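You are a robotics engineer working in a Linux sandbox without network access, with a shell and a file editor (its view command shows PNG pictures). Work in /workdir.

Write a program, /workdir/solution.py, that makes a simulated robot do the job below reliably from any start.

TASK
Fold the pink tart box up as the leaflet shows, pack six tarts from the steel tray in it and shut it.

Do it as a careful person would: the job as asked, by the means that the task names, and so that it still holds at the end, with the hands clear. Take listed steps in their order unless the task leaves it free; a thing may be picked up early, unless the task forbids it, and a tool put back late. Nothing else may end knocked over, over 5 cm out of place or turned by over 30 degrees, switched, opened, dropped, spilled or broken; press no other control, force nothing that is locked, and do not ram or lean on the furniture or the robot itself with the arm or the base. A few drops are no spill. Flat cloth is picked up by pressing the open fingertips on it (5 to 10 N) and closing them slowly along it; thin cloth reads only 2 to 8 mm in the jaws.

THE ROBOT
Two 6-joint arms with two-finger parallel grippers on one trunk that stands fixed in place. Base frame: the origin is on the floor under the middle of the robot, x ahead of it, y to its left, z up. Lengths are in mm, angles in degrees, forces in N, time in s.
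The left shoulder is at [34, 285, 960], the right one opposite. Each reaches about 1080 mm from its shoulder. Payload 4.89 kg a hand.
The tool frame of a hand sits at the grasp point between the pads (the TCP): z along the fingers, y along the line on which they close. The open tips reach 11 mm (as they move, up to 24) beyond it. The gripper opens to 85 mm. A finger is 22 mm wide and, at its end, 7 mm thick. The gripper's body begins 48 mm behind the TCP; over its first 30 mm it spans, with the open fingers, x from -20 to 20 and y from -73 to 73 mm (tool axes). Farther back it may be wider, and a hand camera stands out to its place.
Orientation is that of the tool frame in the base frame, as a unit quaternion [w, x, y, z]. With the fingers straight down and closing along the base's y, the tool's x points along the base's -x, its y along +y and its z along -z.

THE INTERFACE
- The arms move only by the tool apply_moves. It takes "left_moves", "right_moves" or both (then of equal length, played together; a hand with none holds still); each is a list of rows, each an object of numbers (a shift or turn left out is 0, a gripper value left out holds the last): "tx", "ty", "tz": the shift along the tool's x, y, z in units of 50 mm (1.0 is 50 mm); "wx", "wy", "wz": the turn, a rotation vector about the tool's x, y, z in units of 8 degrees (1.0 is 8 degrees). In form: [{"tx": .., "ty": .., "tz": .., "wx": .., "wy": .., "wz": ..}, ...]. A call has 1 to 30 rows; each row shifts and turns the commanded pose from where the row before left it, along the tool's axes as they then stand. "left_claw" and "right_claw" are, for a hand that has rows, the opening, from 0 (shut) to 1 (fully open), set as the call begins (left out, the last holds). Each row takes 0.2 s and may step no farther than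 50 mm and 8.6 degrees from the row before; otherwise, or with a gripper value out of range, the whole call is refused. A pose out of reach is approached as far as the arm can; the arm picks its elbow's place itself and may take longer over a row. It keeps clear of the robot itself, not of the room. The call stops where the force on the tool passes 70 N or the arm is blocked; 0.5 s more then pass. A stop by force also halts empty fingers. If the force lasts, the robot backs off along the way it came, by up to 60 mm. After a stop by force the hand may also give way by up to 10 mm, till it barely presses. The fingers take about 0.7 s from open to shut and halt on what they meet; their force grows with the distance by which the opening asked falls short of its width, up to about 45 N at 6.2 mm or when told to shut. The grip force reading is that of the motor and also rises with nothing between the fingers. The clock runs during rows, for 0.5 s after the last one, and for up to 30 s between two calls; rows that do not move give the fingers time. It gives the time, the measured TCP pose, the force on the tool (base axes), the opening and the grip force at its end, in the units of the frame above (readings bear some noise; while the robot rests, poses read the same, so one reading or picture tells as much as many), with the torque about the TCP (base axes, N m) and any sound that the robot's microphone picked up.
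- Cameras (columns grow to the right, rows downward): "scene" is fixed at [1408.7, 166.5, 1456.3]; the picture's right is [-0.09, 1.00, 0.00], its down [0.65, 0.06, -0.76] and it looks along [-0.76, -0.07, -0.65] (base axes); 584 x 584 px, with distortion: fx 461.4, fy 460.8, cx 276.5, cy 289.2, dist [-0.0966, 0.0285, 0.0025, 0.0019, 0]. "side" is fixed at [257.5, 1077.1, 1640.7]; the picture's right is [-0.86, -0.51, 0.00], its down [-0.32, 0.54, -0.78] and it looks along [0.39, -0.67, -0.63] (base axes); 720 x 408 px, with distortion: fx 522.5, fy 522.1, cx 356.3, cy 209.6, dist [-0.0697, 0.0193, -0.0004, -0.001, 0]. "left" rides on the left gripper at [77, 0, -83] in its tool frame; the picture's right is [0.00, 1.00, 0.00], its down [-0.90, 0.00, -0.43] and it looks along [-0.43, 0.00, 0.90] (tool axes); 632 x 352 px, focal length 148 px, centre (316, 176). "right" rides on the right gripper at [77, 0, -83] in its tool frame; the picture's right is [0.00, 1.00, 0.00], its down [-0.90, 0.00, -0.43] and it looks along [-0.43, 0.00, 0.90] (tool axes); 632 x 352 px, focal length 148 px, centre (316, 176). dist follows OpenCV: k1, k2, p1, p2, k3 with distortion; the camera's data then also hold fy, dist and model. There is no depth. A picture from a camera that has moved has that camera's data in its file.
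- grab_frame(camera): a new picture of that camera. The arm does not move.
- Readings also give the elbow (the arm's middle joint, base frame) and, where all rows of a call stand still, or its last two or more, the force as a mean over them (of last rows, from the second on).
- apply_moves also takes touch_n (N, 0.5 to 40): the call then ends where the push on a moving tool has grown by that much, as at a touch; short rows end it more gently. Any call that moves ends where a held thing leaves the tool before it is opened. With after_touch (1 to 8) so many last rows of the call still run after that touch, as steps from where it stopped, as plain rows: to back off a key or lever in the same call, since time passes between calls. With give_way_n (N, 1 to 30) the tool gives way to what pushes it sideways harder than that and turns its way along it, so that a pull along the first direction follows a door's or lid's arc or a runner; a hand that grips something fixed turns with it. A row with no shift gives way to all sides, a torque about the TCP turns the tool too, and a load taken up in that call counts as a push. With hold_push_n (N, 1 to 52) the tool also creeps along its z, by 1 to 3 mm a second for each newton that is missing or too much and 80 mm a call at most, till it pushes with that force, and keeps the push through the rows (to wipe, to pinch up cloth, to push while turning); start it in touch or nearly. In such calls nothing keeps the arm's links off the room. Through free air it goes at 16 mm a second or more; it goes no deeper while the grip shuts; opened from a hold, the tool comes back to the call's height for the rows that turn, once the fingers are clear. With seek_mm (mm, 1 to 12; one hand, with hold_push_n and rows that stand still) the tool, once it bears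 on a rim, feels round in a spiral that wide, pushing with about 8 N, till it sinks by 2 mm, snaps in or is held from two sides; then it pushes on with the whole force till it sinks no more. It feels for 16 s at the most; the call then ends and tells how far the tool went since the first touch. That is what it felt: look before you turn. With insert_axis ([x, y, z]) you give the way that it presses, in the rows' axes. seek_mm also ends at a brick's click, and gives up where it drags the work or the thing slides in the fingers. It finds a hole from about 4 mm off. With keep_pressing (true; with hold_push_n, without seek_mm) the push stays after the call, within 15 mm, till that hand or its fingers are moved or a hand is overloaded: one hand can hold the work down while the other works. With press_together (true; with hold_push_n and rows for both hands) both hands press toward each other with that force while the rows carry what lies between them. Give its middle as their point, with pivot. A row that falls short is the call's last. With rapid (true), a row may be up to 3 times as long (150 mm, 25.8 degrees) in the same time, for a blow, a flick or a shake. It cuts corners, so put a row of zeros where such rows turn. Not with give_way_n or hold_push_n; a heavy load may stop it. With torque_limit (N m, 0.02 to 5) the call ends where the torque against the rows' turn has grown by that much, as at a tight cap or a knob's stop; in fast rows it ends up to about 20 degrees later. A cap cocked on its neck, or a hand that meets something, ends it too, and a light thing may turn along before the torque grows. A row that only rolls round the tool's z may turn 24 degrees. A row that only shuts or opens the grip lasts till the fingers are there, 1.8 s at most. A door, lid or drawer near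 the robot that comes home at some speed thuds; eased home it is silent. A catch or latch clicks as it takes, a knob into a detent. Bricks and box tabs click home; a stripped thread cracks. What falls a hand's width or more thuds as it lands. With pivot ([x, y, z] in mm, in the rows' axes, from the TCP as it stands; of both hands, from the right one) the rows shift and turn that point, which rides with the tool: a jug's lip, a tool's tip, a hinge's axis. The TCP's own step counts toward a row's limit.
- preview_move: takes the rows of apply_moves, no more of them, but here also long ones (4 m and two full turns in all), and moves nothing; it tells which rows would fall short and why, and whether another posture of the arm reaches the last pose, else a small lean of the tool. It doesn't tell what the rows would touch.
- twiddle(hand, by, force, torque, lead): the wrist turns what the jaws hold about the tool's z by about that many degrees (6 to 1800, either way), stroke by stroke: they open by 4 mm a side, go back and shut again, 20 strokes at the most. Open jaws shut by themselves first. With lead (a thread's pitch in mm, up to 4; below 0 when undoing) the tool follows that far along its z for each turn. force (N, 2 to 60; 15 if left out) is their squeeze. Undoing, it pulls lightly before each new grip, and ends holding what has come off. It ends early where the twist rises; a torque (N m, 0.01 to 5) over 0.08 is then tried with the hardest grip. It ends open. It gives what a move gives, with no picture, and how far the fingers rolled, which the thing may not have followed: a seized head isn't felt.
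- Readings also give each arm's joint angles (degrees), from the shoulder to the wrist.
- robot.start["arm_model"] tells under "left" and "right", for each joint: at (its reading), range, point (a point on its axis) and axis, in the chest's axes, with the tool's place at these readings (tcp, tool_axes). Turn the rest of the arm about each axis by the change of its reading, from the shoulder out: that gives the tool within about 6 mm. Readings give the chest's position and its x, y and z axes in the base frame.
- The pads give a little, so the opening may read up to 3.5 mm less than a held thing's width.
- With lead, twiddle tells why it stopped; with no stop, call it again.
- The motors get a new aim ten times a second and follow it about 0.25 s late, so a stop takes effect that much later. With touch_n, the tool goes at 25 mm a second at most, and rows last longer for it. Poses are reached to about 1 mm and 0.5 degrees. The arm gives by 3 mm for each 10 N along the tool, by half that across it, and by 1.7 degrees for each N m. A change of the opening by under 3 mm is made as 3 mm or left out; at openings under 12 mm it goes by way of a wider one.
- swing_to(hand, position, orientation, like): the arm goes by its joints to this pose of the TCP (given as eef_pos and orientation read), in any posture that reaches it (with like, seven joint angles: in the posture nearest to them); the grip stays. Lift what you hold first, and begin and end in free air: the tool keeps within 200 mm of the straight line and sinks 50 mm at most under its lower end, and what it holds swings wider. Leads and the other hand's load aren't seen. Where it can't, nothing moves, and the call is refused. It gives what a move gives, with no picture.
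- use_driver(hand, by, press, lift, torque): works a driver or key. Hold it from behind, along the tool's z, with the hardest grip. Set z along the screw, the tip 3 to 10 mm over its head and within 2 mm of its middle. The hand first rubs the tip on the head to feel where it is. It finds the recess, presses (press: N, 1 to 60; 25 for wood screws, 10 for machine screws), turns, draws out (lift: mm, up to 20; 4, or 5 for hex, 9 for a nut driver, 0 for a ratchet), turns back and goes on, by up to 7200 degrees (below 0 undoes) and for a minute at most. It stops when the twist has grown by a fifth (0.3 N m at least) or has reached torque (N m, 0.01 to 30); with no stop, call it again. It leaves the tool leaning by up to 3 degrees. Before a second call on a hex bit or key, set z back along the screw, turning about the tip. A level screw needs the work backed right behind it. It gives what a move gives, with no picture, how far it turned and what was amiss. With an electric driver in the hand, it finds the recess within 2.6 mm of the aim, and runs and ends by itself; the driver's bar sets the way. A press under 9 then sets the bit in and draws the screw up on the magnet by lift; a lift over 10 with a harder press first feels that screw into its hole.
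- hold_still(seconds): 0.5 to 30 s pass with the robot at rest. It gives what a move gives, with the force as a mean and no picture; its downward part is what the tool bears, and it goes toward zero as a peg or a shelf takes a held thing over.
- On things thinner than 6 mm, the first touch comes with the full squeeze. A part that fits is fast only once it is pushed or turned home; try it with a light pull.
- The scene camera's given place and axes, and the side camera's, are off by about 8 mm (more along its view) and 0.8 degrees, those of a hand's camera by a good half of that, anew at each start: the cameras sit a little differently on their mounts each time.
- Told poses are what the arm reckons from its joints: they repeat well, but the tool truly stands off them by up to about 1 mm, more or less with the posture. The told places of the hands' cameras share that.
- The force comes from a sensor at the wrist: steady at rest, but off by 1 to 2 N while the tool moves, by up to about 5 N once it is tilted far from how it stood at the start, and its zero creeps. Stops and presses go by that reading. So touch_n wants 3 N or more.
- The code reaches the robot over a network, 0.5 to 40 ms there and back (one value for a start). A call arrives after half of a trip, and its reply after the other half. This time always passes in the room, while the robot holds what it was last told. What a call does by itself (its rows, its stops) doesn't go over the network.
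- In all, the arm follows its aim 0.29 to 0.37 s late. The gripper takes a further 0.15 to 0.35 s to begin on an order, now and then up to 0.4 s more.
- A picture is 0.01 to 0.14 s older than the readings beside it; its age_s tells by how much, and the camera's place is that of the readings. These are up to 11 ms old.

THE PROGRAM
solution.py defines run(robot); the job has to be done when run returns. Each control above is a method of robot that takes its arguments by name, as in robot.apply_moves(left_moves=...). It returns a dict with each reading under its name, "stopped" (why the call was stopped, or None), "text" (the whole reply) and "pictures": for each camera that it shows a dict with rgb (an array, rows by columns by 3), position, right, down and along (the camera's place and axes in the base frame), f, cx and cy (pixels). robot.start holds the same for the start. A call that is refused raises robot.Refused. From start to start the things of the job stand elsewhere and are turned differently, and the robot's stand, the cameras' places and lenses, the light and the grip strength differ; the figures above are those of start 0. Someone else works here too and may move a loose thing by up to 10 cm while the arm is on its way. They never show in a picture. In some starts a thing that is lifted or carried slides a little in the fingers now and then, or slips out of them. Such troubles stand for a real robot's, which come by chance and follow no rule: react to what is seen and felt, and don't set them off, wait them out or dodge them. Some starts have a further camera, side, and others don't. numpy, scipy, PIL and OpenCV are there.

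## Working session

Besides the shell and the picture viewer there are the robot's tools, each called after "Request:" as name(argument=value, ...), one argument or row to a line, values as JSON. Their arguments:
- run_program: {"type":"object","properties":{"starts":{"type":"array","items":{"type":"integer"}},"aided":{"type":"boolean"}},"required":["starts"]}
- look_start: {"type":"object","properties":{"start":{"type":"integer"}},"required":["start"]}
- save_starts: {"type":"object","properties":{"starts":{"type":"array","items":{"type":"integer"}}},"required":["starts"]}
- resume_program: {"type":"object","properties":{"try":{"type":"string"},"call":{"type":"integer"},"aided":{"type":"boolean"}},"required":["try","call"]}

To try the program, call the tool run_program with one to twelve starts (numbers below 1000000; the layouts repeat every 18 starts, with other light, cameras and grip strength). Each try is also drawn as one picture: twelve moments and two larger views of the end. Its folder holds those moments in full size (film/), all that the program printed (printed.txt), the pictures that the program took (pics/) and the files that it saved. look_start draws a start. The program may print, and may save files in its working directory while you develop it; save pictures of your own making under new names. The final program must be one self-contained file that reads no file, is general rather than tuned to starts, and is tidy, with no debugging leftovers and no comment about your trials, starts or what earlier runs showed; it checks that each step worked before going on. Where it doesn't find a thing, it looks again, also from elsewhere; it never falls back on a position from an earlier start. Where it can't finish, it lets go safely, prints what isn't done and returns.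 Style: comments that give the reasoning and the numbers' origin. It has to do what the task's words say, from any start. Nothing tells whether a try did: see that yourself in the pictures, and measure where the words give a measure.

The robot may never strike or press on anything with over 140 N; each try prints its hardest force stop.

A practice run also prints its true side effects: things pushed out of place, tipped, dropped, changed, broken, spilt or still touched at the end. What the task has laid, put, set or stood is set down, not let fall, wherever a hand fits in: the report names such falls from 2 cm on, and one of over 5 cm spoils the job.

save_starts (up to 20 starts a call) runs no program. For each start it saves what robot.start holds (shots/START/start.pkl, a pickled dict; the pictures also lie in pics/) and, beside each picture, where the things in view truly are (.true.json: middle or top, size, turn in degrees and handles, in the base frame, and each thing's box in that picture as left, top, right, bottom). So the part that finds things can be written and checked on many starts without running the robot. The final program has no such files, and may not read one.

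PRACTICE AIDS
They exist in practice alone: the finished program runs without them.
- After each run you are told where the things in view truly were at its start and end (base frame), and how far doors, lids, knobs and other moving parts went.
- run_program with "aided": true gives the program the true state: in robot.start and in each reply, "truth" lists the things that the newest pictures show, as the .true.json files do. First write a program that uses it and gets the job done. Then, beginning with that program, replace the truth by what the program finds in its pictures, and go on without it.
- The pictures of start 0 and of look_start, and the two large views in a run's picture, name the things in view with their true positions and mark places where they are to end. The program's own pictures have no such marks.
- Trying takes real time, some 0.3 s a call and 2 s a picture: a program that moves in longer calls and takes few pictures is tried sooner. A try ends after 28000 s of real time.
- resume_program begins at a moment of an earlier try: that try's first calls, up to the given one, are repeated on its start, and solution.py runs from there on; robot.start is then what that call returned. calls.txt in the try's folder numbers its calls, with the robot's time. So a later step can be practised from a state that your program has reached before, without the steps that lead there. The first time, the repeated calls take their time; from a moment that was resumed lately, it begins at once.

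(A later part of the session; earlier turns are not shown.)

```bash
cd /workdir && cat src/a_geom.py src/b_vision.py
```

```text
import copy
import functools
import itertools
import re

import cv2
import numpy as np
from scipy.optimize import least_squares
from scipy.spatial.transform import Rotation

HANDS = ('left', 'right')
UP = np.array([0., 0., 1.])
DOWN = np.diag([-1., 1., -1.])      # tool axes with the fingers down, closing along y


class Trouble(Exception):
    """A step that could not be made to work."""


def sind(angle):
    return np.sin(np.radians(angle))


def cosd(angle):
    return np.cos(np.radians(angle))


def rot(axis, angle):
    """Rotation by degrees about 'x', 'y', 'z' or a unit vector."""
    axis = np.eye(3)['xyz'.index(axis)] if isinstance(axis, str) else np.asarray(axis, float)
    return Rotation.from_rotvec(np.radians(angle) * axis).as_matrix()


def apart(a, b):
    """The distance between two points as seen from above."""
    return np.hypot(a[0] - b[0], a[1] - b[1])


def unit(vectors):
    return vectors / np.maximum(np.linalg.norm(vectors, axis=-1, keepdims=True), 1e-9)


# ---------------------------------------------------------------------------------- the box
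# Box frame: origin under the middle of the base, +y towards the lid, +x away from the robot.
# The sizes are those of the flat blank, measured in pictures of it.

CARD = 2.0                          # thickness
SIDE_X, SIDE = 101.0, 53.0          # crease and height of a side
EAR_Y = 72.8                        # creases of the ears
WALL_Y, WALL = 75.6, 52.6           # creases and height of the front and the back wall
TOP, INNER = 5.6, 51.5              # the front wall's top strip and its inner wall
LID_X, LID = 97.0, 142.5            # half width and depth of the lid
WING, FLAP = 45.5, 45.8
LID_Y = WALL_Y + WALL
FLAP_Y = LID_Y + LID
FRONT_Y = -WALL_Y + TOP / 2         # middle of the finished, double front wall
NEAR_FAR = (('near', -1), ('far', 1))


def blank_panels():
    """name -> (parent, point on the crease, direction from it to the free edge, outline)."""
    def strip(x0, y0, y1, x1=None):
        return [(-x0, y0), (x0, y0), (x1 or x0, y1), (-(x1 or x0), y1)]

    top_y = -LID_Y - TOP
    panels = {
        'base': (None, None, None, strip(SIDE_X, -WALL_Y, WALL_Y)),
        'front wall': ('base', (0, -WALL_Y), (0, -1), strip(SIDE_X, -WALL_Y, -LID_Y)),
        'wall top': ('front wall', (0, -LID_Y), (0, -1), strip(SIDE_X, -LID_Y, top_y)),
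        'inner wall': ('wall top', (0, top_y), (0, -1), strip(99, top_y, top_y - INNER, 96)),
        'back wall': ('base', (0, WALL_Y), (0, 1), strip(SIDE_X, WALL_Y, LID_Y)),
        'lid': ('back wall', (0, LID_Y), (0, 1), strip(LID_X, LID_Y, FLAP_Y)),
        'flap': ('lid', (0, FLAP_Y), (0, 1), strip(93.5, FLAP_Y, FLAP_Y + FLAP, 81.5))}
    edge, tip = SIDE_X + SIDE, LID_X + WING
    side = [(SIDE_X, -EAR_Y), (edge, -EAR_Y), (edge, EAR_Y), (SIDE_X, EAR_Y)]
    ear = [(103, EAR_Y), (152.5, EAR_Y), (152.5, 112), (143, 132.2), (103, 132.2)]
    wing = [(LID_X, 134), (117, 144.5), (132, 161), (tip, 185), (tip, 248.5), (LID_X, 266.5)]
    tab = np.add([(38, 0), (76, 0), (74, -3), (40, -3)], (0, top_y - INNER))
    for name, sx in NEAR_FAR:
        panels[f'{name} tab'] = ('inner wall', (0, top_y - INNER), (0, -1), np.multiply(tab, (sx, 1)))
        panels[f'{name} side'] = ('base', (sx * SIDE_X, 0), (sx, 0), np.multiply(side, (sx, 1)))
        panels[f'{name} wing'] = ('lid', (sx * LID_X, 0), (sx, 0), np.multiply(wing, (sx, 1)))
        for end, sy in (('front', -1), ('back', 1)):
            panels[f'{name} {end} ear'] = (f'{name} side', (0, sy * EAR_Y), (0, sy),
                                           np.multiply(ear, (sx, sy)))
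    return {name: (*rest, np.array(outline, float)) for name, (*rest, outline) in panels.items()}


def rim_points(spacing=5):
    """Points along the panels' outlines: the panel's number, the point, its edge's direction."""
    rows = []
    for number, (*_, outline) in enumerate(PANELS.values()):
        for a, b in zip(outline, np.roll(outline, -1, 0)):
            count = int(np.linalg.norm(b - a) / spacing)
            rows += [(number, *(a + (b - a) * k / count), CARD / 2, *unit(b - a), 0)
                     for k in range(1, count)]
    rows = np.array(rows)
    return rows[:, 0].astype(int), rows[:, 1:4], rows[:, 4:]


PANELS = blank_panels()
RIM_PANEL, RIM_POINT, RIM_ALONG = rim_points()


class Box:
    """Where the box is (origin, yaw) and how far each crease is folded."""

    def __init__(self, origin, yaw):
        self.origin, self.yaw = np.array(origin, float), float(yaw)
        self.angles = dict.fromkeys(list(PANELS)[1:], 0.)

    @property
    def axes(self):
        return rot('z', self.yaw)

    def to_base(self, points):
        return self.origin + np.asarray(points, float) @ self.axes.T

    def from_base(self, points):
        return (np.asarray(points, float) - self.origin) @ self.axes

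    def moved(self, origin, yaw):
        other = copy.deepcopy(self)
        other.origin, other.yaw = np.array(origin, float), float(yaw)
        return other

    def folded(self, angles):
        other = copy.deepcopy(self)
        other.angles.update(angles)
        return other

    def distance(self, other):
        """About how far the card has moved from one pose to the other."""
        return apart(self.origin, other.origin) + 2 * abs(self.yaw - other.yaw)

    def frames(self):
        """Turn and shift of each panel, from the flat blank to the base frame."""
        frames = {}
        for name, (parent, crease, out, _) in PANELS.items():
            if parent is None:
                frames[name] = self.axes, self.origin
                continue
            turn, shift = frames[parent]
            fold, pivot = rot([out[1], -out[0], 0], self.angles[name]), np.r_[crease, CARD / 2]
            frames[name] = turn @ fold, shift + turn @ (pivot - fold @ pivot)
        return tuple(np.array(part) for part in zip(*frames.values()))

    def place(self, panels, points):
        """Points of the flat blank, each on its panel, in the base frame."""
        turns, shifts = self.frames()
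        return np.einsum('nij,nj->ni', turns[panels], points) + shifts[panels]

    def faces(self):
        """The corners of both faces of each panel in the base frame."""
        return [np.array([[x, y, z] for z in (0, CARD) for x, y in outline]) @ turn.T + shift
                for turn, shift, (*_, outline) in zip(*self.frames(), PANELS.values())]


# ---------------------------------------------------------------------------------- seeing

NEAREST = 15                        # mm; whatever is closer to the lens is left out
# The right half of the open gripper as its own camera sees it, in pixels from the middle column.
GRIPPER = np.array([(0, 268), (58, 268), (46, 222), (48, 196), (68, 196), (108, 240), (160, 246), (270, 352)])


class View:
    """A picture of a hand's camera, and what each of its pixels shows."""

    def __init__(self, hand, picture, mounts, jaws_open=True):
        self.hand, self.f = hand, picture['f']
        self.middle = np.array([picture['cx'], picture['cy']]) - 0.5
        self.told = (np.array(picture['position'], float),
                     np.array([picture[axis] for axis in ('right', 'down', 'along')], float).T)
        self.remount(mounts[hand] if mounts else np.zeros(6))
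        self.rgb = cv2.GaussianBlur(picture['rgb'].astype(np.float32), (0, 0), 0.6) + 3
        red, green, blue = cv2.split(self.rgb)
        self.redness, self.blueness = np.log(red / green), np.log(blue / green)
        self.light = red
        # Colour ratios hold in light and shade. Pink card has as much blue as green (-0.07), less
        # only where the red floor lights it; wood (-0.55) and floor have far less. The tray is not
        # red, the dark robot a little (0.3), card in shade more (0.5). Glare bleaches card to white.
        pink = self.blueness > np.minimum(-0.28, 0.22 - self.redness)
        self.ground = ~pink & (red > 30)
        bright = red / np.percentile(red, 95)
        card = pink & (self.redness < 0.8) & (bright > 0.15) & (
            (self.redness > np.where(bright > 0.33, 0.17, 0.36)) | (red > 245))
        # 1 is card, -1 is not, 0 may be hidden card: both hands stay in the picture's lower part.
        self.kind = card.astype(np.float32) - (self.ground | (~card & (np.arange(len(red))[:, None] < 190)))
        cv2.fillPoly(self.kind, [np.r_[GRIPPER, GRIPPER[::-1] * (-1, 1)] + (red.shape[1] // 2, 0)], 0)
        self.kind[190:] *= jaws_open

    def remount(self, mount):
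        """Correct the told camera pose by a turn (degrees) and a shift in its own axes."""
        place, axes = self.told
        self.place = place + axes @ mount[3:]
        self.axes = axes @ Rotation.from_rotvec(np.radians(mount[:3])).as_matrix()

    def project(self, points):
        """Pixels of points; far outside the picture for those behind the lens."""
        local = (points - self.place) @ self.axes
        pixels = self.middle + self.f * local[..., :2] / np.maximum(local[..., 2:], NEAREST)
        return np.where(local[..., 2:] > NEAREST, pixels, -999.)

    def on_level(self, pixels, z):
        """Where the rays of pixels meet the level z."""
        rays = np.c_[(np.asarray(pixels) - self.middle) / self.f, np.ones(len(pixels))] @ self.axes.T
        return self.place + rays * (z - self.place[2]) / np.minimum(rays[:, 2:], -1e-3)

    @staticmethod
    def sample(image, pixels):
        """The image at pixels (rows by columns by 2), 0 outside it."""
        return cv2.remap(image, pixels.astype(np.float32), None, cv2.INTER_LINEAR)

    def silhouette(self, box):
        """The pixels that the box covers."""
        mask = np.zeros(self.kind.shape, np.uint8)
        for corners in box.faces():
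            local = (corners - self.place) @ self.axes
            ahead = local[:, 2] > NEAREST
            cuts = [a + (b - a) * (NEAREST - a[2]) / (b[2] - a[2])
                    for a in local[ahead] for b in local[~ahead]]
            local = np.array([*local[ahead], *cuts])
            if len(local):
                pixels = self.middle + self.f * local[:, :2] / local[:, 2:]
                cv2.fillConvexPoly(mask, cv2.convexHull((pixels * 16).astype(np.int32)), 1, shift=4)
        return mask.astype(np.float32)

    def agreement(self, box):
        """Card pixels less ground pixels within the box's silhouette."""
        return float((self.silhouette(box) * self.kind).sum())


class Edges:
    """Points on the box's silhouette in one view, matched to card-to-ground steps in it."""

    def __init__(self, view, box, reach):
        self.view = view
        turns, _ = box.frames()
        points = box.place(RIM_PANEL, RIM_POINT)
        along = np.einsum('nij,nj->ni', turns[RIM_PANEL], RIM_ALONG)
        pixels = view.project(points)
        normals = unit((view.project(points + along) - pixels)[:, ::-1] * (1, -1))
        # Either face of the card may make the silhouette, on either side of the edge.
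        to_face = view.project(points + turns[RIM_PANEL][:, :, 2] * CARD / 2) - pixels
        index, normals = np.tile(np.arange(len(points)), 2), np.r_[normals, -normals]
        face = np.sign((to_face[index] * normals).sum(1))
        pixels = pixels[index] + face[:, None] * to_face[index]
        cover = view.sample(view.silhouette(box) + 1, self.ray(pixels, normals, [-2, 2, 4]))
        outer = (cover[:, 0] > 1.7) & (abs(cover[:, 1:] - 1) < 0.3).all(1)
        index, pixels, normals, face = index[outer], pixels[outer], normals[outer], face[outer]
        offset, found, self.sides = self.steps(pixels, normals, reach)
        self.panels = RIM_PANEL[index[found]]
        self.points = (RIM_POINT[index] + face[:, None] * [0, 0, CARD / 2])[found]
        self.normals = normals[found]
        self.targets = (pixels + normals * offset[:, None])[found]

    @staticmethod
    def ray(pixels, normals, offsets):
        return pixels[:, None] + normals[:, None] * np.asarray(offsets, float)[..., None]

    def steps(self, pixels, normals, reach):
        """Offset of the step along each normal; whether there is one; what lies 3 pixels in and out."""
        if not len(pixels):
            return np.zeros(0), np.zeros(0, bool), np.zeros((0, 2))
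        view, offsets = self.view, np.arange(-reach, reach + 0.1, 0.5)
        kind = view.sample(view.kind, self.ray(pixels, normals, np.arange(-reach - 3, reach + 3.1, 0.5)))
        count = len(offsets)
        inside = sum(kind[:, k:k + count] for k in range(4)) / 4
        outside = sum(kind[:, k:k + count] for k in range(9, 13)) / 4
        step = inside - outside
        offset = offsets[np.argmax(step - 0.01 * abs(offsets), 1)]
        # Unmix each pixel across the step into the colours on its two sides: the card's share
        # adds up to the step's place, whatever the blur and the shadow along the edge.
        for _ in range(2):
            colours = view.sample(view.rgb, self.ray(pixels, normals, offset[:, None] + np.arange(-3, 3.1, 0.5)))
            ends = np.stack([colours[:, :2].mean(1), colours[:, -2:].mean(1)], 1)
            shares = np.maximum(colours[:, 2:-2] @ np.linalg.pinv(ends), 1e-6)
            offset = offset - 2.25 + 0.5 * (shares[..., 0] / shares.sum(2)).sum(1)
        return offset, (step.max(1) > 1.5) & (abs(offset) < reach + 1), kind[:, [count // 2, count // 2 + 12]]

    def errors(self, box):
        """Distance in pixels of the model's edge points from their steps."""
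        pixels = self.view.project(box.place(self.panels, self.points))
        return ((pixels - self.targets) * self.normals).sum(1)


def fit_box(box, views, creases=(), mounts=None, reaches=(8, 4, 2)):
    """Adjust the box's pose and the named creases to the silhouettes in the views.

    With mounts the table's height is adjusted too, and these corrections of the cameras, in place.
    Returns the box and the share of its visible silhouette that fits.
    """
    hands = sorted({view.hand for view in views}) if mounts else []
    # Weak priors keep what the views don't show where it was: 5 mm, 2 and 5 degrees for
    # place, yaw and creases, and the stated 0.5 degrees and 5 mm for a camera's mount. The
    # last value is how far blur widens the card, in pixels.
    spread = np.r_[5, 5, 5 if mounts else 1e-3, 2, [5] * len(creases), [.5, .5, .5, 5, 5, 5] * len(hands), .2]
    values = np.r_[box.origin, box.yaw, [box.angles[name] for name in creases],
                   np.ravel([mounts[hand] for hand in hands]), 0]
    prior = values.copy()
    prior[4 + len(creases):] = 0

    def unpack(values):
        fitted = box.moved(values[:3], values[3])
        fitted.angles.update(zip(creases, values[4:]))
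        for hand, mount in zip(hands, values[4 + len(creases):-1].reshape(-1, 6)):
            mounts[hand] = mount.copy()
        for view in views if mounts else ():
            view.remount(mounts[view.hand])
        return fitted

    def errors(scaled):
        values = prior + scaled * spread
        fitted = unpack(values)
        return np.concatenate([(each.errors(fitted) + values[-1]) / 0.5 for each in edges] + [scaled])

    for reach in reaches:
        edges = [Edges(view, unpack(values), reach) for view in views]
        values = prior + spread * least_squares(errors, (values - prior) / spread, loss='soft_l1',
                                                max_nfev=12).x
    fitted = unpack(values)
    sides = np.concatenate([Edges(view, fitted, 1).sides for view in views])
    return fitted, (sides * (1, -1) > 0.7).all(1).sum() / ((abs(sides) > 0.7).all(1).sum() + 10)


def search_box(box, views, xs, ys, yaws):
    """The pose, out of a grid round the box's own, that puts most of its edge points on card."""
    inner = np.array([PANELS[name][3].mean(0) for name in PANELS])[RIM_PANEL]
    points = np.c_[RIM_POINT[:, :2] + 8 * unit(inner - RIM_POINT[:, :2]), RIM_POINT[:, 2]]
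    points = box.from_base(box.place(RIM_PANEL, points))[::4]
    origins = box.origin + np.array([[x, y, 0] for x in xs for y in ys])
    scores = np.array([sum(view.sample(view.kind, view.project(
        origins[:, None] + points @ rot('z', box.yaw + yaw).T)).mean(1) for view in views) for yaw in yaws])
    turn, place = np.unravel_index(scores.argmax(), scores.shape)
    return box.moved(origins[place], box.yaw + yaws[turn])


def search_creases(box, views, names):
    """The box with these creases at the angles that cover most card and least ground.

    The angles it has are kept unless others are clearly better: a panel that leans in is not to
    be told from the card behind it.
    """
    def agreement(box):
        return sum(view.agreement(box) for view in views)

    ranges = [range(-54, 91, 12) if name.endswith(' ear') else range(0, 121, 8) for name in names]
    best = max((box.folded(dict(zip(names, angles))) for angles in itertools.product(*ranges)), key=agreement)
    return best if agreement(best) > agreement(box) + 120 else box


def level_grid(xs, ys, z):
    return np.stack(np.broadcast_arrays(xs[:, None], ys[None], z), -1)


def find_table_edge(views, box):
    """Slope and offset of the line x(y) where the red floor ends and the table begins."""
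    xs, ys = box.origin[0] + np.arange(-380., 60), box.origin[1] + np.arange(-450., 500, 10)
    points = []
    for view in views:
        pixels = view.project(level_grid(xs, ys, box.origin[2]))
        # The step lies where the green is halfway between floor and wood.
        floor, wood, green = (view.sample(image.astype(np.float32), pixels).T for image in (
            view.ground & (view.redness > 0.7), view.ground & (view.redness < 0.55), view.rgb[..., 1]))
        for y, is_floor, is_wood, values in zip(ys, floor, wood, green):
            step = np.convolve(is_floor, np.ones(15), 'valid')[:-24] + np.convolve(
                is_wood, np.ones(15), 'valid')[24:]
            if step.max() > 29:
                first = int(np.median(np.flatnonzero(step > 29))) + 10
                across = values[first:first + 19]
                if across[-1] > 1.3 * across[0]:
                    shares = np.clip((across[-1] - across) / (across[-1] - across[0]), 0, 1)
                    points.append((xs[first] - 0.5 + shares.sum(), y))
    if len(points) < 20:
        raise Trouble("the table's edge is not to be seen")
    x, y = np.transpose(points)
    return least_squares(lambda line: np.polyval(line, y) - x, [0, np.median(x)], loss='cauchy').x


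def find_tarts(view, middle, span):
    """The tarts within span of middle, whose z is the level of their tops; the clearest first.

    A tart is a disc of jam, 19 mm in radius, with a yellow rim on all sides. Red and blue over
    green add up to -0.3 on pastry and to 0.3 or more on jam, even where glare has paled it.
    """
    steps = np.arange(-span - 25., span + 26)
    grid = level_grid(middle[0] + steps, middle[1] + steps, middle[2])
    pixels = view.project(grid)
    x, y = np.mgrid[-25:26, -25:26]
    radius = np.hypot(x, y)

    def mean(image, inner, outer, sector=True):
        ring = (np.clip(np.minimum(radius - inner, outer - radius) + 0.5, 0, 1) * sector).astype(np.float32)
        return cv2.filter2D(image, -1, ring / ring.sum())

    redness, blueness, light = (view.sample(image, pixels) for image in (view.redness, view.blueness, view.light))
    jam = np.minimum(redness + blueness, 0.3)
    rim = np.max([mean(jam, 19.5, 24, way > 0.8 * radius) for way in (x, -x, y, -y)], 0)
    likely = ((mean(jam, -1, 15) - rim > 0.12) & (mean(redness, -1, 15) > 0.4) & (mean(light, -1, 15) > 22)
              & (mean(blueness, 19.5, 23) < -0.22) & (mean(blueness, -1, 13) > -0.36))
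    score = likely * (mean(jam, 13, 18) - mean(jam, 19, 23))
    tarts = []
    while score.max() > 0.1:
        tarts.append(grid.reshape(-1, 3)[score.argmax()])
        score[np.linalg.norm(grid - tarts[-1], axis=2) < 40] = 0
    return [tart for tart in tarts if np.linalg.norm(tart - middle) <= span]
```

```bash
cd /workdir && cat src/c_arms.py && sed -n 1,260p src/d_job.py
```

```text
# ---------------------------------------------------------------------------------- moving

OPEN = 85.0                         # the jaws' full opening
STIFFNESS = 2.6                     # N per mm that the tool stays behind its commanded pose


def tilted(yaw=0, lean=0, pull=0):
    """Tool axes: fingers down, turned by yaw, their tips then swung to +y (lean) and +x (pull)."""
    return rot('y', -pull) @ rot('x', lean) @ rot('z', yaw) @ DOWN


def fingertip(width=0, x=0, y=0):
    """A point level with the fingertips, in tool axes; they reach less far as the jaws open."""
    return np.array([x, y, np.interp(width, [21, 42, 64, OPEN], [24, 22.2, 17.7, 11])])


def lowest_corner(axes):
    """The corner or edge of the shut fingertips, 22 by 14 mm, that comes down first."""
    return fingertip(0, *-np.sign(axes[2, :2].round(3)) * (11, 7))


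class Arms:
    """Takes the hands through poses, each a pair of TCP and tool axes in the base frame."""

    def __init__(self, robot):
        self.robot, self.now, self.aim, self.clicks = robot, robot.start, {}, 0
        self.shoulders = {hand: np.add(robot.start['chest position'], robot.start['arm_model'][hand]['point'][0])
                          for hand in HANDS}
        self.sync(*HANDS)

    def pose(self, hand):
        w, *xyz = self.now[f'{hand}_orientation']
        return np.array(self.now[f'{hand}_eef_pos'], float), Rotation.from_quat([*xyz, w]).as_matrix()

    def force(self, hand):
        return np.array(self.now[f'{hand}_contact_force'], float)

    def width(self, hand):
        return self.now[f'{hand}_gripper_width']

    def lean_needed(self, hand, point, axes, about):
        """By how much the tool has to turn about an axis, wrist towards the robot, to reach a point."""
        beside = 133 if hand == 'left' else -133
        for lean in range(45):
            # From the arm's model: the wrist lies 266 mm behind the tips, 133 mm beside the arm's
            # plane and 100 mm from the end of two links that stretch to 817 mm.
            along = rot(about, lean) @ axes[:, 2]
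            wrist = point - 266 * along - self.shoulders[hand]
            heading = np.arctan2(wrist[1], wrist[0]) + np.arcsin(beside / np.hypot(*wrist[:2]))
            normal = np.array([-np.sin(heading), np.cos(heading), 0])
            if np.linalg.norm(wrist + beside * normal - 100 * unit(np.cross(along, normal))) < 803:
                break
        return lean

    def within_reach(self, hand, point, axes):
        """The axes, leaning back towards the shoulder as far as it takes to reach a point."""
        about = unit(np.cross(point - self.shoulders[hand], UP))
        return rot(about, self.lean_needed(hand, point, axes, about)) @ axes

    def sync(self, *hands):
        """Rows go on from the commanded pose: in free air or after a stop, that is the measured one."""
        self.aim.update({hand: self.pose(hand) for hand in hands})

    def call(self, control, **arguments):
        self.now = {**self.now, **getattr(self.robot, control)(**arguments)}
        self.clicks += sum(line.count('click') for line in self.now['text'].splitlines() if 'heard' in line)

    def divide(self, paths, step):
        """The paths, of equal length, cut into steps that a row may take."""
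        poses = {hand: [self.aim[hand]] for hand in paths}
        for k in range(max(map(len, paths.values()))):
            legs = {}
            for hand, path in paths.items():
                (start, axes), (end, end_axes) = poses[hand][-1], path[min(k, len(path) - 1)]
                legs[hand] = start, axes, end - start, Rotation.from_matrix(axes.T @ end_axes).as_rotvec()
            count = int(max(max(np.linalg.norm(shift) / step, np.degrees(np.linalg.norm(turn)) / 8)
                            for *_, shift, turn in legs.values()) - 1e-6) + 1
            for hand, (start, axes, shift, turn) in legs.items():
                poses[hand] += [(start + shift * t, axes @ Rotation.from_rotvec(turn * t).as_matrix())
                                for t in np.arange(1, count + 1) / count]
        return poses

    @staticmethod
    def row(start, end):
        shift = start[1].T @ (end[0] - start[0]) / 50
        turn = Rotation.from_matrix(start[1].T @ end[1]).as_rotvec(degrees=True) / 8
        return dict(zip(('tx', 'ty', 'tz', 'wx', 'wy', 'wz'), np.r_[shift, turn].round(7).tolist()))

    def move(self, paths, step=40, claws=None, rest=0, on_loss=None, **options):
        """Move the hands along their paths together, and rest for some rows. False after a touch."""
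        options.update({f'{hand}_claw': width / OPEN for hand, width in (claws or {}).items()})
        poses = self.divide(paths, step)
        poses = {hand: path + path[-1:] * rest for hand, path in poses.items()}
        for first in range(0, len(next(iter(poses.values()))) - 1, 30):
            part = {hand: path[first:first + 31] for hand, path in poses.items()}
            self.call('apply_moves', **options, **{
                f'{hand}_moves': list(map(self.row, path, path[1:])) for hand, path in part.items()})
            stop = self.now['stopped']
            if not stop:
                self.aim.update({hand: path[-1] for hand, path in part.items()})
                continue
            self.sync(*paths)
            if 'held thing' in stop:
                # Card that snaps over and soft pastry set this stop off too: on_loss checks by eye.
                if on_loss:
                    on_loss()
                row = first + int(re.search(r'row (\d+)', stop)[1])
                return self.move({hand: path[row:] for hand, path in poses.items()}, step, on_loss=on_loss, **options)
            if 'touch_n' in options:
                return False
            raise Trouble(f'an arm was {stop}')
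        return True

    def go(self, hand, *path, claw=None, **options):
        return self.move({hand: path}, claws={} if claw is None else {hand: claw}, **options)

    def grip(self, hand, width):
        """Set the opening and wait till it stands: on soft things the jaws hunt for a second or two."""
        self.go(hand, self.aim[hand], claw=width, rest=3)
        for _ in range(6):
            before = self.width(hand)
            self.call('hold_still', seconds=0.5)
            if abs(self.width(hand) - before) < 0.6 and abs(before - width) < 2.5:
                break

    def shifted(self, hand, shift):
        place, axes = self.aim[hand]
        return place + shift, axes

    def push(self, hand, direction, force, *path, **options):
        """Push along direction with a steady force, standing still or along a path."""
        axis = self.aim[hand][1].T @ direction
        self.go(hand, *path or [self.aim[hand]], hold_push_n=force, insert_axis=axis.tolist(), **options)
        self.sync(hand)
        self.aim[hand] = self.shifted(hand, -direction * (self.force(hand) @ direction) / STIFFNESS)

    def travel(self, goals, over, claws=None):
        """Go through free air, up to the height over, across and down, and check the arrival."""
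        self.sync(*goals)
        paths = {hand: [(np.r_[place[:2], max(place[2], over)], axes) for place, axes in (self.aim[hand], goal)]
                 + [goal] for hand, goal in goals.items()}
        self.move(paths, claws=claws, rest=1)
        self.sync(*goals)
        for hand, (place, _) in goals.items():
            if np.linalg.norm(self.aim[hand][0] - place) > 6:
                raise Trouble(f'the {hand} hand cannot get to {place.round()}')

    def rise(self, *hands, by=60):
        """Ease off whatever the hands press on, straight up."""
        self.move({hand: [self.shifted(hand, [0, 0, by])] for hand in hands}, step=15)
        self.sync(*hands)


# ---------------------------------------------------------------------------------- the job

TABLE = 740.0                       # a table's usual height: a first guess for pictures to refine
EDGE_X = -60.0                      # where the table's edge runs under the box while it is folded
TART, TART_TOP = 24.0, 16.5         # a tart's radius, and the level of its jam above its foot
TART_GRIP = 42                      # this opening squeezes a tart with 1.5 N, five times its weight
TRAY_FLOOR, TRAY_RIM = 4.0, 65.0    # the tray reaches this far from a tart's middle at most
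SIDES = ('near side', 'far side')
EARS = tuple(f'{name} {end} ear' for end in ('back', 'front') for name, _ in NEAR_FAR)
FRONT = ('front wall', 'wall top')
LID_FLAPS = ('near wing', 'far wing', 'flap')
BACK = ('back wall', 'lid')
# Places in the box, 54 mm or more apart, which lets the fingers in on a diagonal. Those come
# first that leave most room for a hand that leans back to reach far.
SLOTS = ((57, 33), (1, 33), (57, -21), (1, -21), (-55, 33), (-55, -21))


class Crease:
    """Poses for folding a panel: d runs from its crease to the side it folds to, z upward."""

    def __init__(self, job, point, heading, length):
        self.job, self.point, self.turn, self.length = job, np.r_[point, 0.], rot('z', heading), length

    @property
    def inward(self):
        return self.job.box.axes @ self.turn[:, 0]

    def at(self, d, z, axes, offset, along=0):
        return self.job.at(self.point + self.turn @ [d, along, z], axes, offset)

    @staticmethod
    def face(angle, distance):
        """d and z of a point on the panel's outer face."""
        return (-distance * cosd(angle) - sind(angle) * CARD / 2,
                distance * sind(angle) + (1 - cosd(angle)) * CARD / 2)


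class Job:
    def __init__(self, robot):
        self.robot, self.arms = robot, Arms(robot)
        self.mounts = None              # corrections of the cameras' told poses, once known
        self.box = Box([750, 100, TABLE], 0)
        self.edge = None                # the table's edge, as slope and offset of x(y)
        self.tarts = []                 # where tarts were seen outside the box
        self.filled = []                # the slots in which a tart has been set down
        self.pins = set()               # the hands that are holding the box down

    # ------------------------------------------------------------------ poses

    def at(self, point, axes, offset=fingertip()):
        """The pose that puts a point of the tool on a point of the box frame."""
        return self.box.to_base(point - axes @ offset), self.box.axes @ axes

    def reaching(self, hand, point, *angles):
        """The axes of tilted(*angles), leaning back too if a point of the box frame is far."""
        return self.box.axes.T @ self.arms.within_reach(hand, self.box.to_base(point), self.box.axes @ tilted(*angles))

    def over(self, spot, z, axes):
        """The pose with the shut fingers' lowest corner z above a spot."""
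        return self.at([*spot, z], axes, lowest_corner(axes))

    def lookout(self, hand, x, y, z, *angles):
        return self.at([x, y, z], self.reaching(hand, [x, y, z - 24], *angles), np.zeros(3))

    def along_box(self, hand, y, z=135):
        """A lookout over the box's middle line, from where both sides stand out against the ground."""
        return self.lookout(hand, 0, y, z, -90 if hand == 'left' else 90)

    def travel(self, claws=None, **goals):
        # 115 mm keeps the tips well above the walls.
        self.arms.travel(goals, self.box.origin[2] + 115, claws)

    # ------------------------------------------------------------------ looking

    def view(self, hand):
        self.arms.call('grab_frame', camera=hand)
        return View(hand, self.arms.now['pictures'][hand], self.mounts, self.arms.width(hand) > OPEN - 3)

    def views_from(self, **poses):
        self.travel(dict.fromkeys(poses, OPEN), **poses)
        return [self.view(hand) for hand in poses]

    def fit(self, box, views, creases=()):
        """Until the cameras are calibrated, their mounts and the table's height have to give too."""
        if self.mounts:
            return fit_box(box, views, creases)
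        return fit_box(box, views, creases, {hand: np.zeros(6) for hand in HANDS}, (12, 6, 3, 2))

    def measure(self, views, creases=()):
        """Fit the box and the named creases to the views; search round its place if it isn't there."""
        for search in (False, True):
            box = self.box
            if search:
                box = search_box(box, views, *[np.arange(-150, 151, 10)] * 2, np.arange(-40, 41, 5))
            box = self.fit(box, views)[0]
            for name in creases:
                box = search_creases(box, views, [each for each in creases if each in (name, PANELS[name][0])])
            # An ear turned well in has no silhouette to fit.
            box, share = self.fit(box, views, [each for each in creases if each not in EARS or box.angles[each] < 30])
            if share > 0.7:
                self.box = box
                return True
        return False

    def survey(self, creases=()):
        """Look the box over from two places; again if it has moved, from higher up if it isn't seen."""
        higher = 0
        for _ in range(5):
            if self.box.angles['back wall'] > 15:
                views = (self.views_from(right=self.lookout('right', -130, 0, 190 + higher, 0, 0, 40))
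                         + self.views_from(right=self.along_box('right', -50 - higher / 2, 135 + higher)))
            else:
                views = self.views_from(left=self.along_box('left', 85, 135 + higher),
                                        right=self.along_box('right', -75, 135 + higher))
            before = self.box
            found = self.measure(views, creases)
            if found and not higher and self.box.distance(before) < 20:
                return views
            higher = 0 if found else 90
        raise Trouble('the box is not to be seen')

    def inspect(self, y, creases):
        """Measure creases with the left camera while the right hand pins the box."""
        if not self.measure(self.views_from(left=self.along_box('left', y)), creases):
            raise Trouble('the box is not to be seen')

    def unmoved(self, *hands):
        """Whether the box is still in its place, as seen from where these hands are."""
        box, share = self.fit(self.box, [self.view(hand) for hand in hands])
        return share > 0.4 and box.distance(self.box) < (10 if self.mounts else 22)

    def confirm(self, *hands):
        if not self.unmoved(*hands):
            raise Trouble('the box has been moved')

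    def require(self, creases, least):
        for name in creases:
            if self.box.angles[name] < least:
                raise Trouble(f'the {name} stands at {self.box.angles[name]:.0f} degrees')

    def in_box(self, point):
        return (abs(self.box.from_base(point)[:2]) < (SIDE_X, WALL_Y)).all()

    def survey_tarts(self, wanted):
        """Look for tarts where they were last seen, then over the table to the right of the box."""
        level, y = self.box.origin[2], self.box.origin[1]
        places = [(np.polyval(self.edge, y) + ahead, y + aside, yaw) for ahead, aside, yaw in (
            (130, -340, 0), (220, -400, 50), (130, -240, -50), (150, -480, 0))]
        if self.tarts:
            places.insert(0, (*np.median(self.tarts, 0)[:2] + (30, 0), 0))
        found = []
        for x, y, yaw in places:
            place = np.array([x, y, level + 190])
            view, = self.views_from(right=(place, self.arms.within_reach('right', place - 24 * UP, tilted(yaw))))
            found += [tart for tart in find_tarts(view, np.array([x, y, level + TRAY_FLOOR + TART_TOP]), 300)
                      if not self.in_box(tart) and all(apart(tart, other) > 40 for other in found)]
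            if len(found) >= wanted:
                break
        self.tarts = found[:wanted]

    # ------------------------------------------------------------------ holding the box

    def pin(self, hand, spot, force=40):
        """Hold the card down with the shut fingers, which lean away from the other hand; that one watches."""
        other, side = ('left', 1) if hand == 'right' else ('right', -1)
        axes = self.reaching(hand, [*spot, 90], 0, 45 * side)
        self.travel({hand: 0, other: OPEN}, **{hand: self.over(spot, 62, axes),
                                               other: self.along_box(other, spot[1] + 80 * side)})
        self.confirm(other)
        if not self.arms.go(hand, self.over(spot, 7, axes), touch_n=8):
            raise Trouble('something is in the way of the finger')
        self.pins.add(hand)
        self.arms.push(hand, -UP, force, rest=3, keep_pressing=True)
        self.confirm(other)

    def unpin(self):
        if self.pins:
            self.arms.rise(*self.pins)
            self.pins.clear()

    def let_go(self):
        """Free the box and lift the hands off it, a pinning one last."""
        free = [hand for hand in HANDS if hand not in self.pins]
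        self.arms.move({hand: [self.arms.aim[hand]] for hand in free}, rest=4,
                       claws={hand: min(OPEN, self.arms.width(hand) + 14) for hand in free})
        self.arms.rise(*free, by=90)
        self.unpin()

    def drag(self, origin, yaw):
        """Slide the blank with two fingers; they slip by a tenth, so they go that much further."""
        flat = self.box.angles['near side'] < 15
        spots = {'left': (0, 200), 'right': (-15, -100) if flat else (0, 10)}
        axes = {hand: self.reaching(hand, [*spots[hand], 90], 0, lean) for hand, lean in zip(HANDS, (-25, 25))}

        def poses(z):
            return {hand: self.over(spots[hand], z, axes[hand]) for hand in HANDS}

        def sink(z, **options):
            return self.arms.move({hand: [pose] for hand, pose in poses(z).items()}, **options)

        self.travel(dict.fromkeys(HANDS, 0), **poses(62))
        self.confirm(*HANDS)
        if not sink(18, touch_n=8) or sink(-12, step=5, touch_n=5):
            raise Trouble('the fingers do not come down on the card')
        level = min(self.box.from_base(place + turned @ lowest_corner(axes[hand]))[2]
                    for hand, (place, turned) in self.arms.aim.items())
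        self.confirm(*HANDS)
        start, path = self.box, []
        for share in np.linspace(0, 1.1, 12):
            self.box = start.moved(start.origin + share * (origin - start.origin),
                                   start.yaw + share * (yaw - start.yaw))
            path.append(poses(level - 6))               # 6 mm deeper than the touch: about 12 N
        self.box = start.moved(origin, yaw)
        self.arms.move({hand: [each[hand] for each in path] for hand in HANDS}, step=8)
        self.arms.rise(*HANDS)

    def edge_at(self, y):
        """Where the table's edge passes y in the box frame."""
        x, y, _ = self.box.to_base([0, y, 0])
        return np.polyval(self.edge, y) - x

    def place_at_edge(self, inside, outline, y):
        """A place square to the table's edge, from y on to the left, where outline clears the tray."""
        slope, offset = self.edge
        box = self.box.moved([offset + slope * y + inside, y, self.box.origin[2]], -np.degrees(np.arctan(slope)))
        gaps = [np.linalg.norm(np.maximum(abs(box.from_base(tart)[:2]) - corner, 0))
                for tart in self.tarts for corner in outline]
        if min(gaps, default=np.inf) < TRAY_RIM + 15 and y < 400:
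            return self.place_at_edge(inside, outline, y + 10)
        return box.origin, box.yaw

    def bring_to_edge(self):
        """Lay the blank along the table's edge, overhanging, where both arms reach all of it."""
        outline = [(SIDE_X, 100)] if self.box.angles['inner wall'] else [(154, 133), (100, 188)]
        for _ in range(6):
            origin, _ = self.place_at_edge(-EDGE_X, outline, 130)
            if max(abs(self.edge_at(y) - EDGE_X) for y in (-200, 290)) < 12 and abs(origin - self.box.origin)[1] < 45:
                return
            # The tray must not be in the way, wherever it is by now.
            self.survey_tarts(len(SLOTS))
            self.drag(*self.place_at_edge(-EDGE_X, outline, 130))
            self.survey()
        raise Trouble("the blank does not slide to the table's edge")

    # ------------------------------------------------------------------ getting ready

    def find_things(self):
        """Find the blank, the table's edge and the tray, at first in the pictures of the start."""
        views = [View(hand, self.robot.start['pictures'][hand], None) for hand in HANDS]
        for place in ([600, 150, 330], [600, 350, 280], [650, 0, 280], None):
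            found = search_box(self.box, views, np.arange(-300, 301, 16), np.arange(-400, 401, 16),
                               np.arange(-60, 61, 6))
            found, share = self.fit(found, views)
            if share > 0.7:
                break
            if place is None:
                raise Trouble('the blank is not to be seen')
            views = self.views_from(left=(place + TABLE * UP, DOWN))
```

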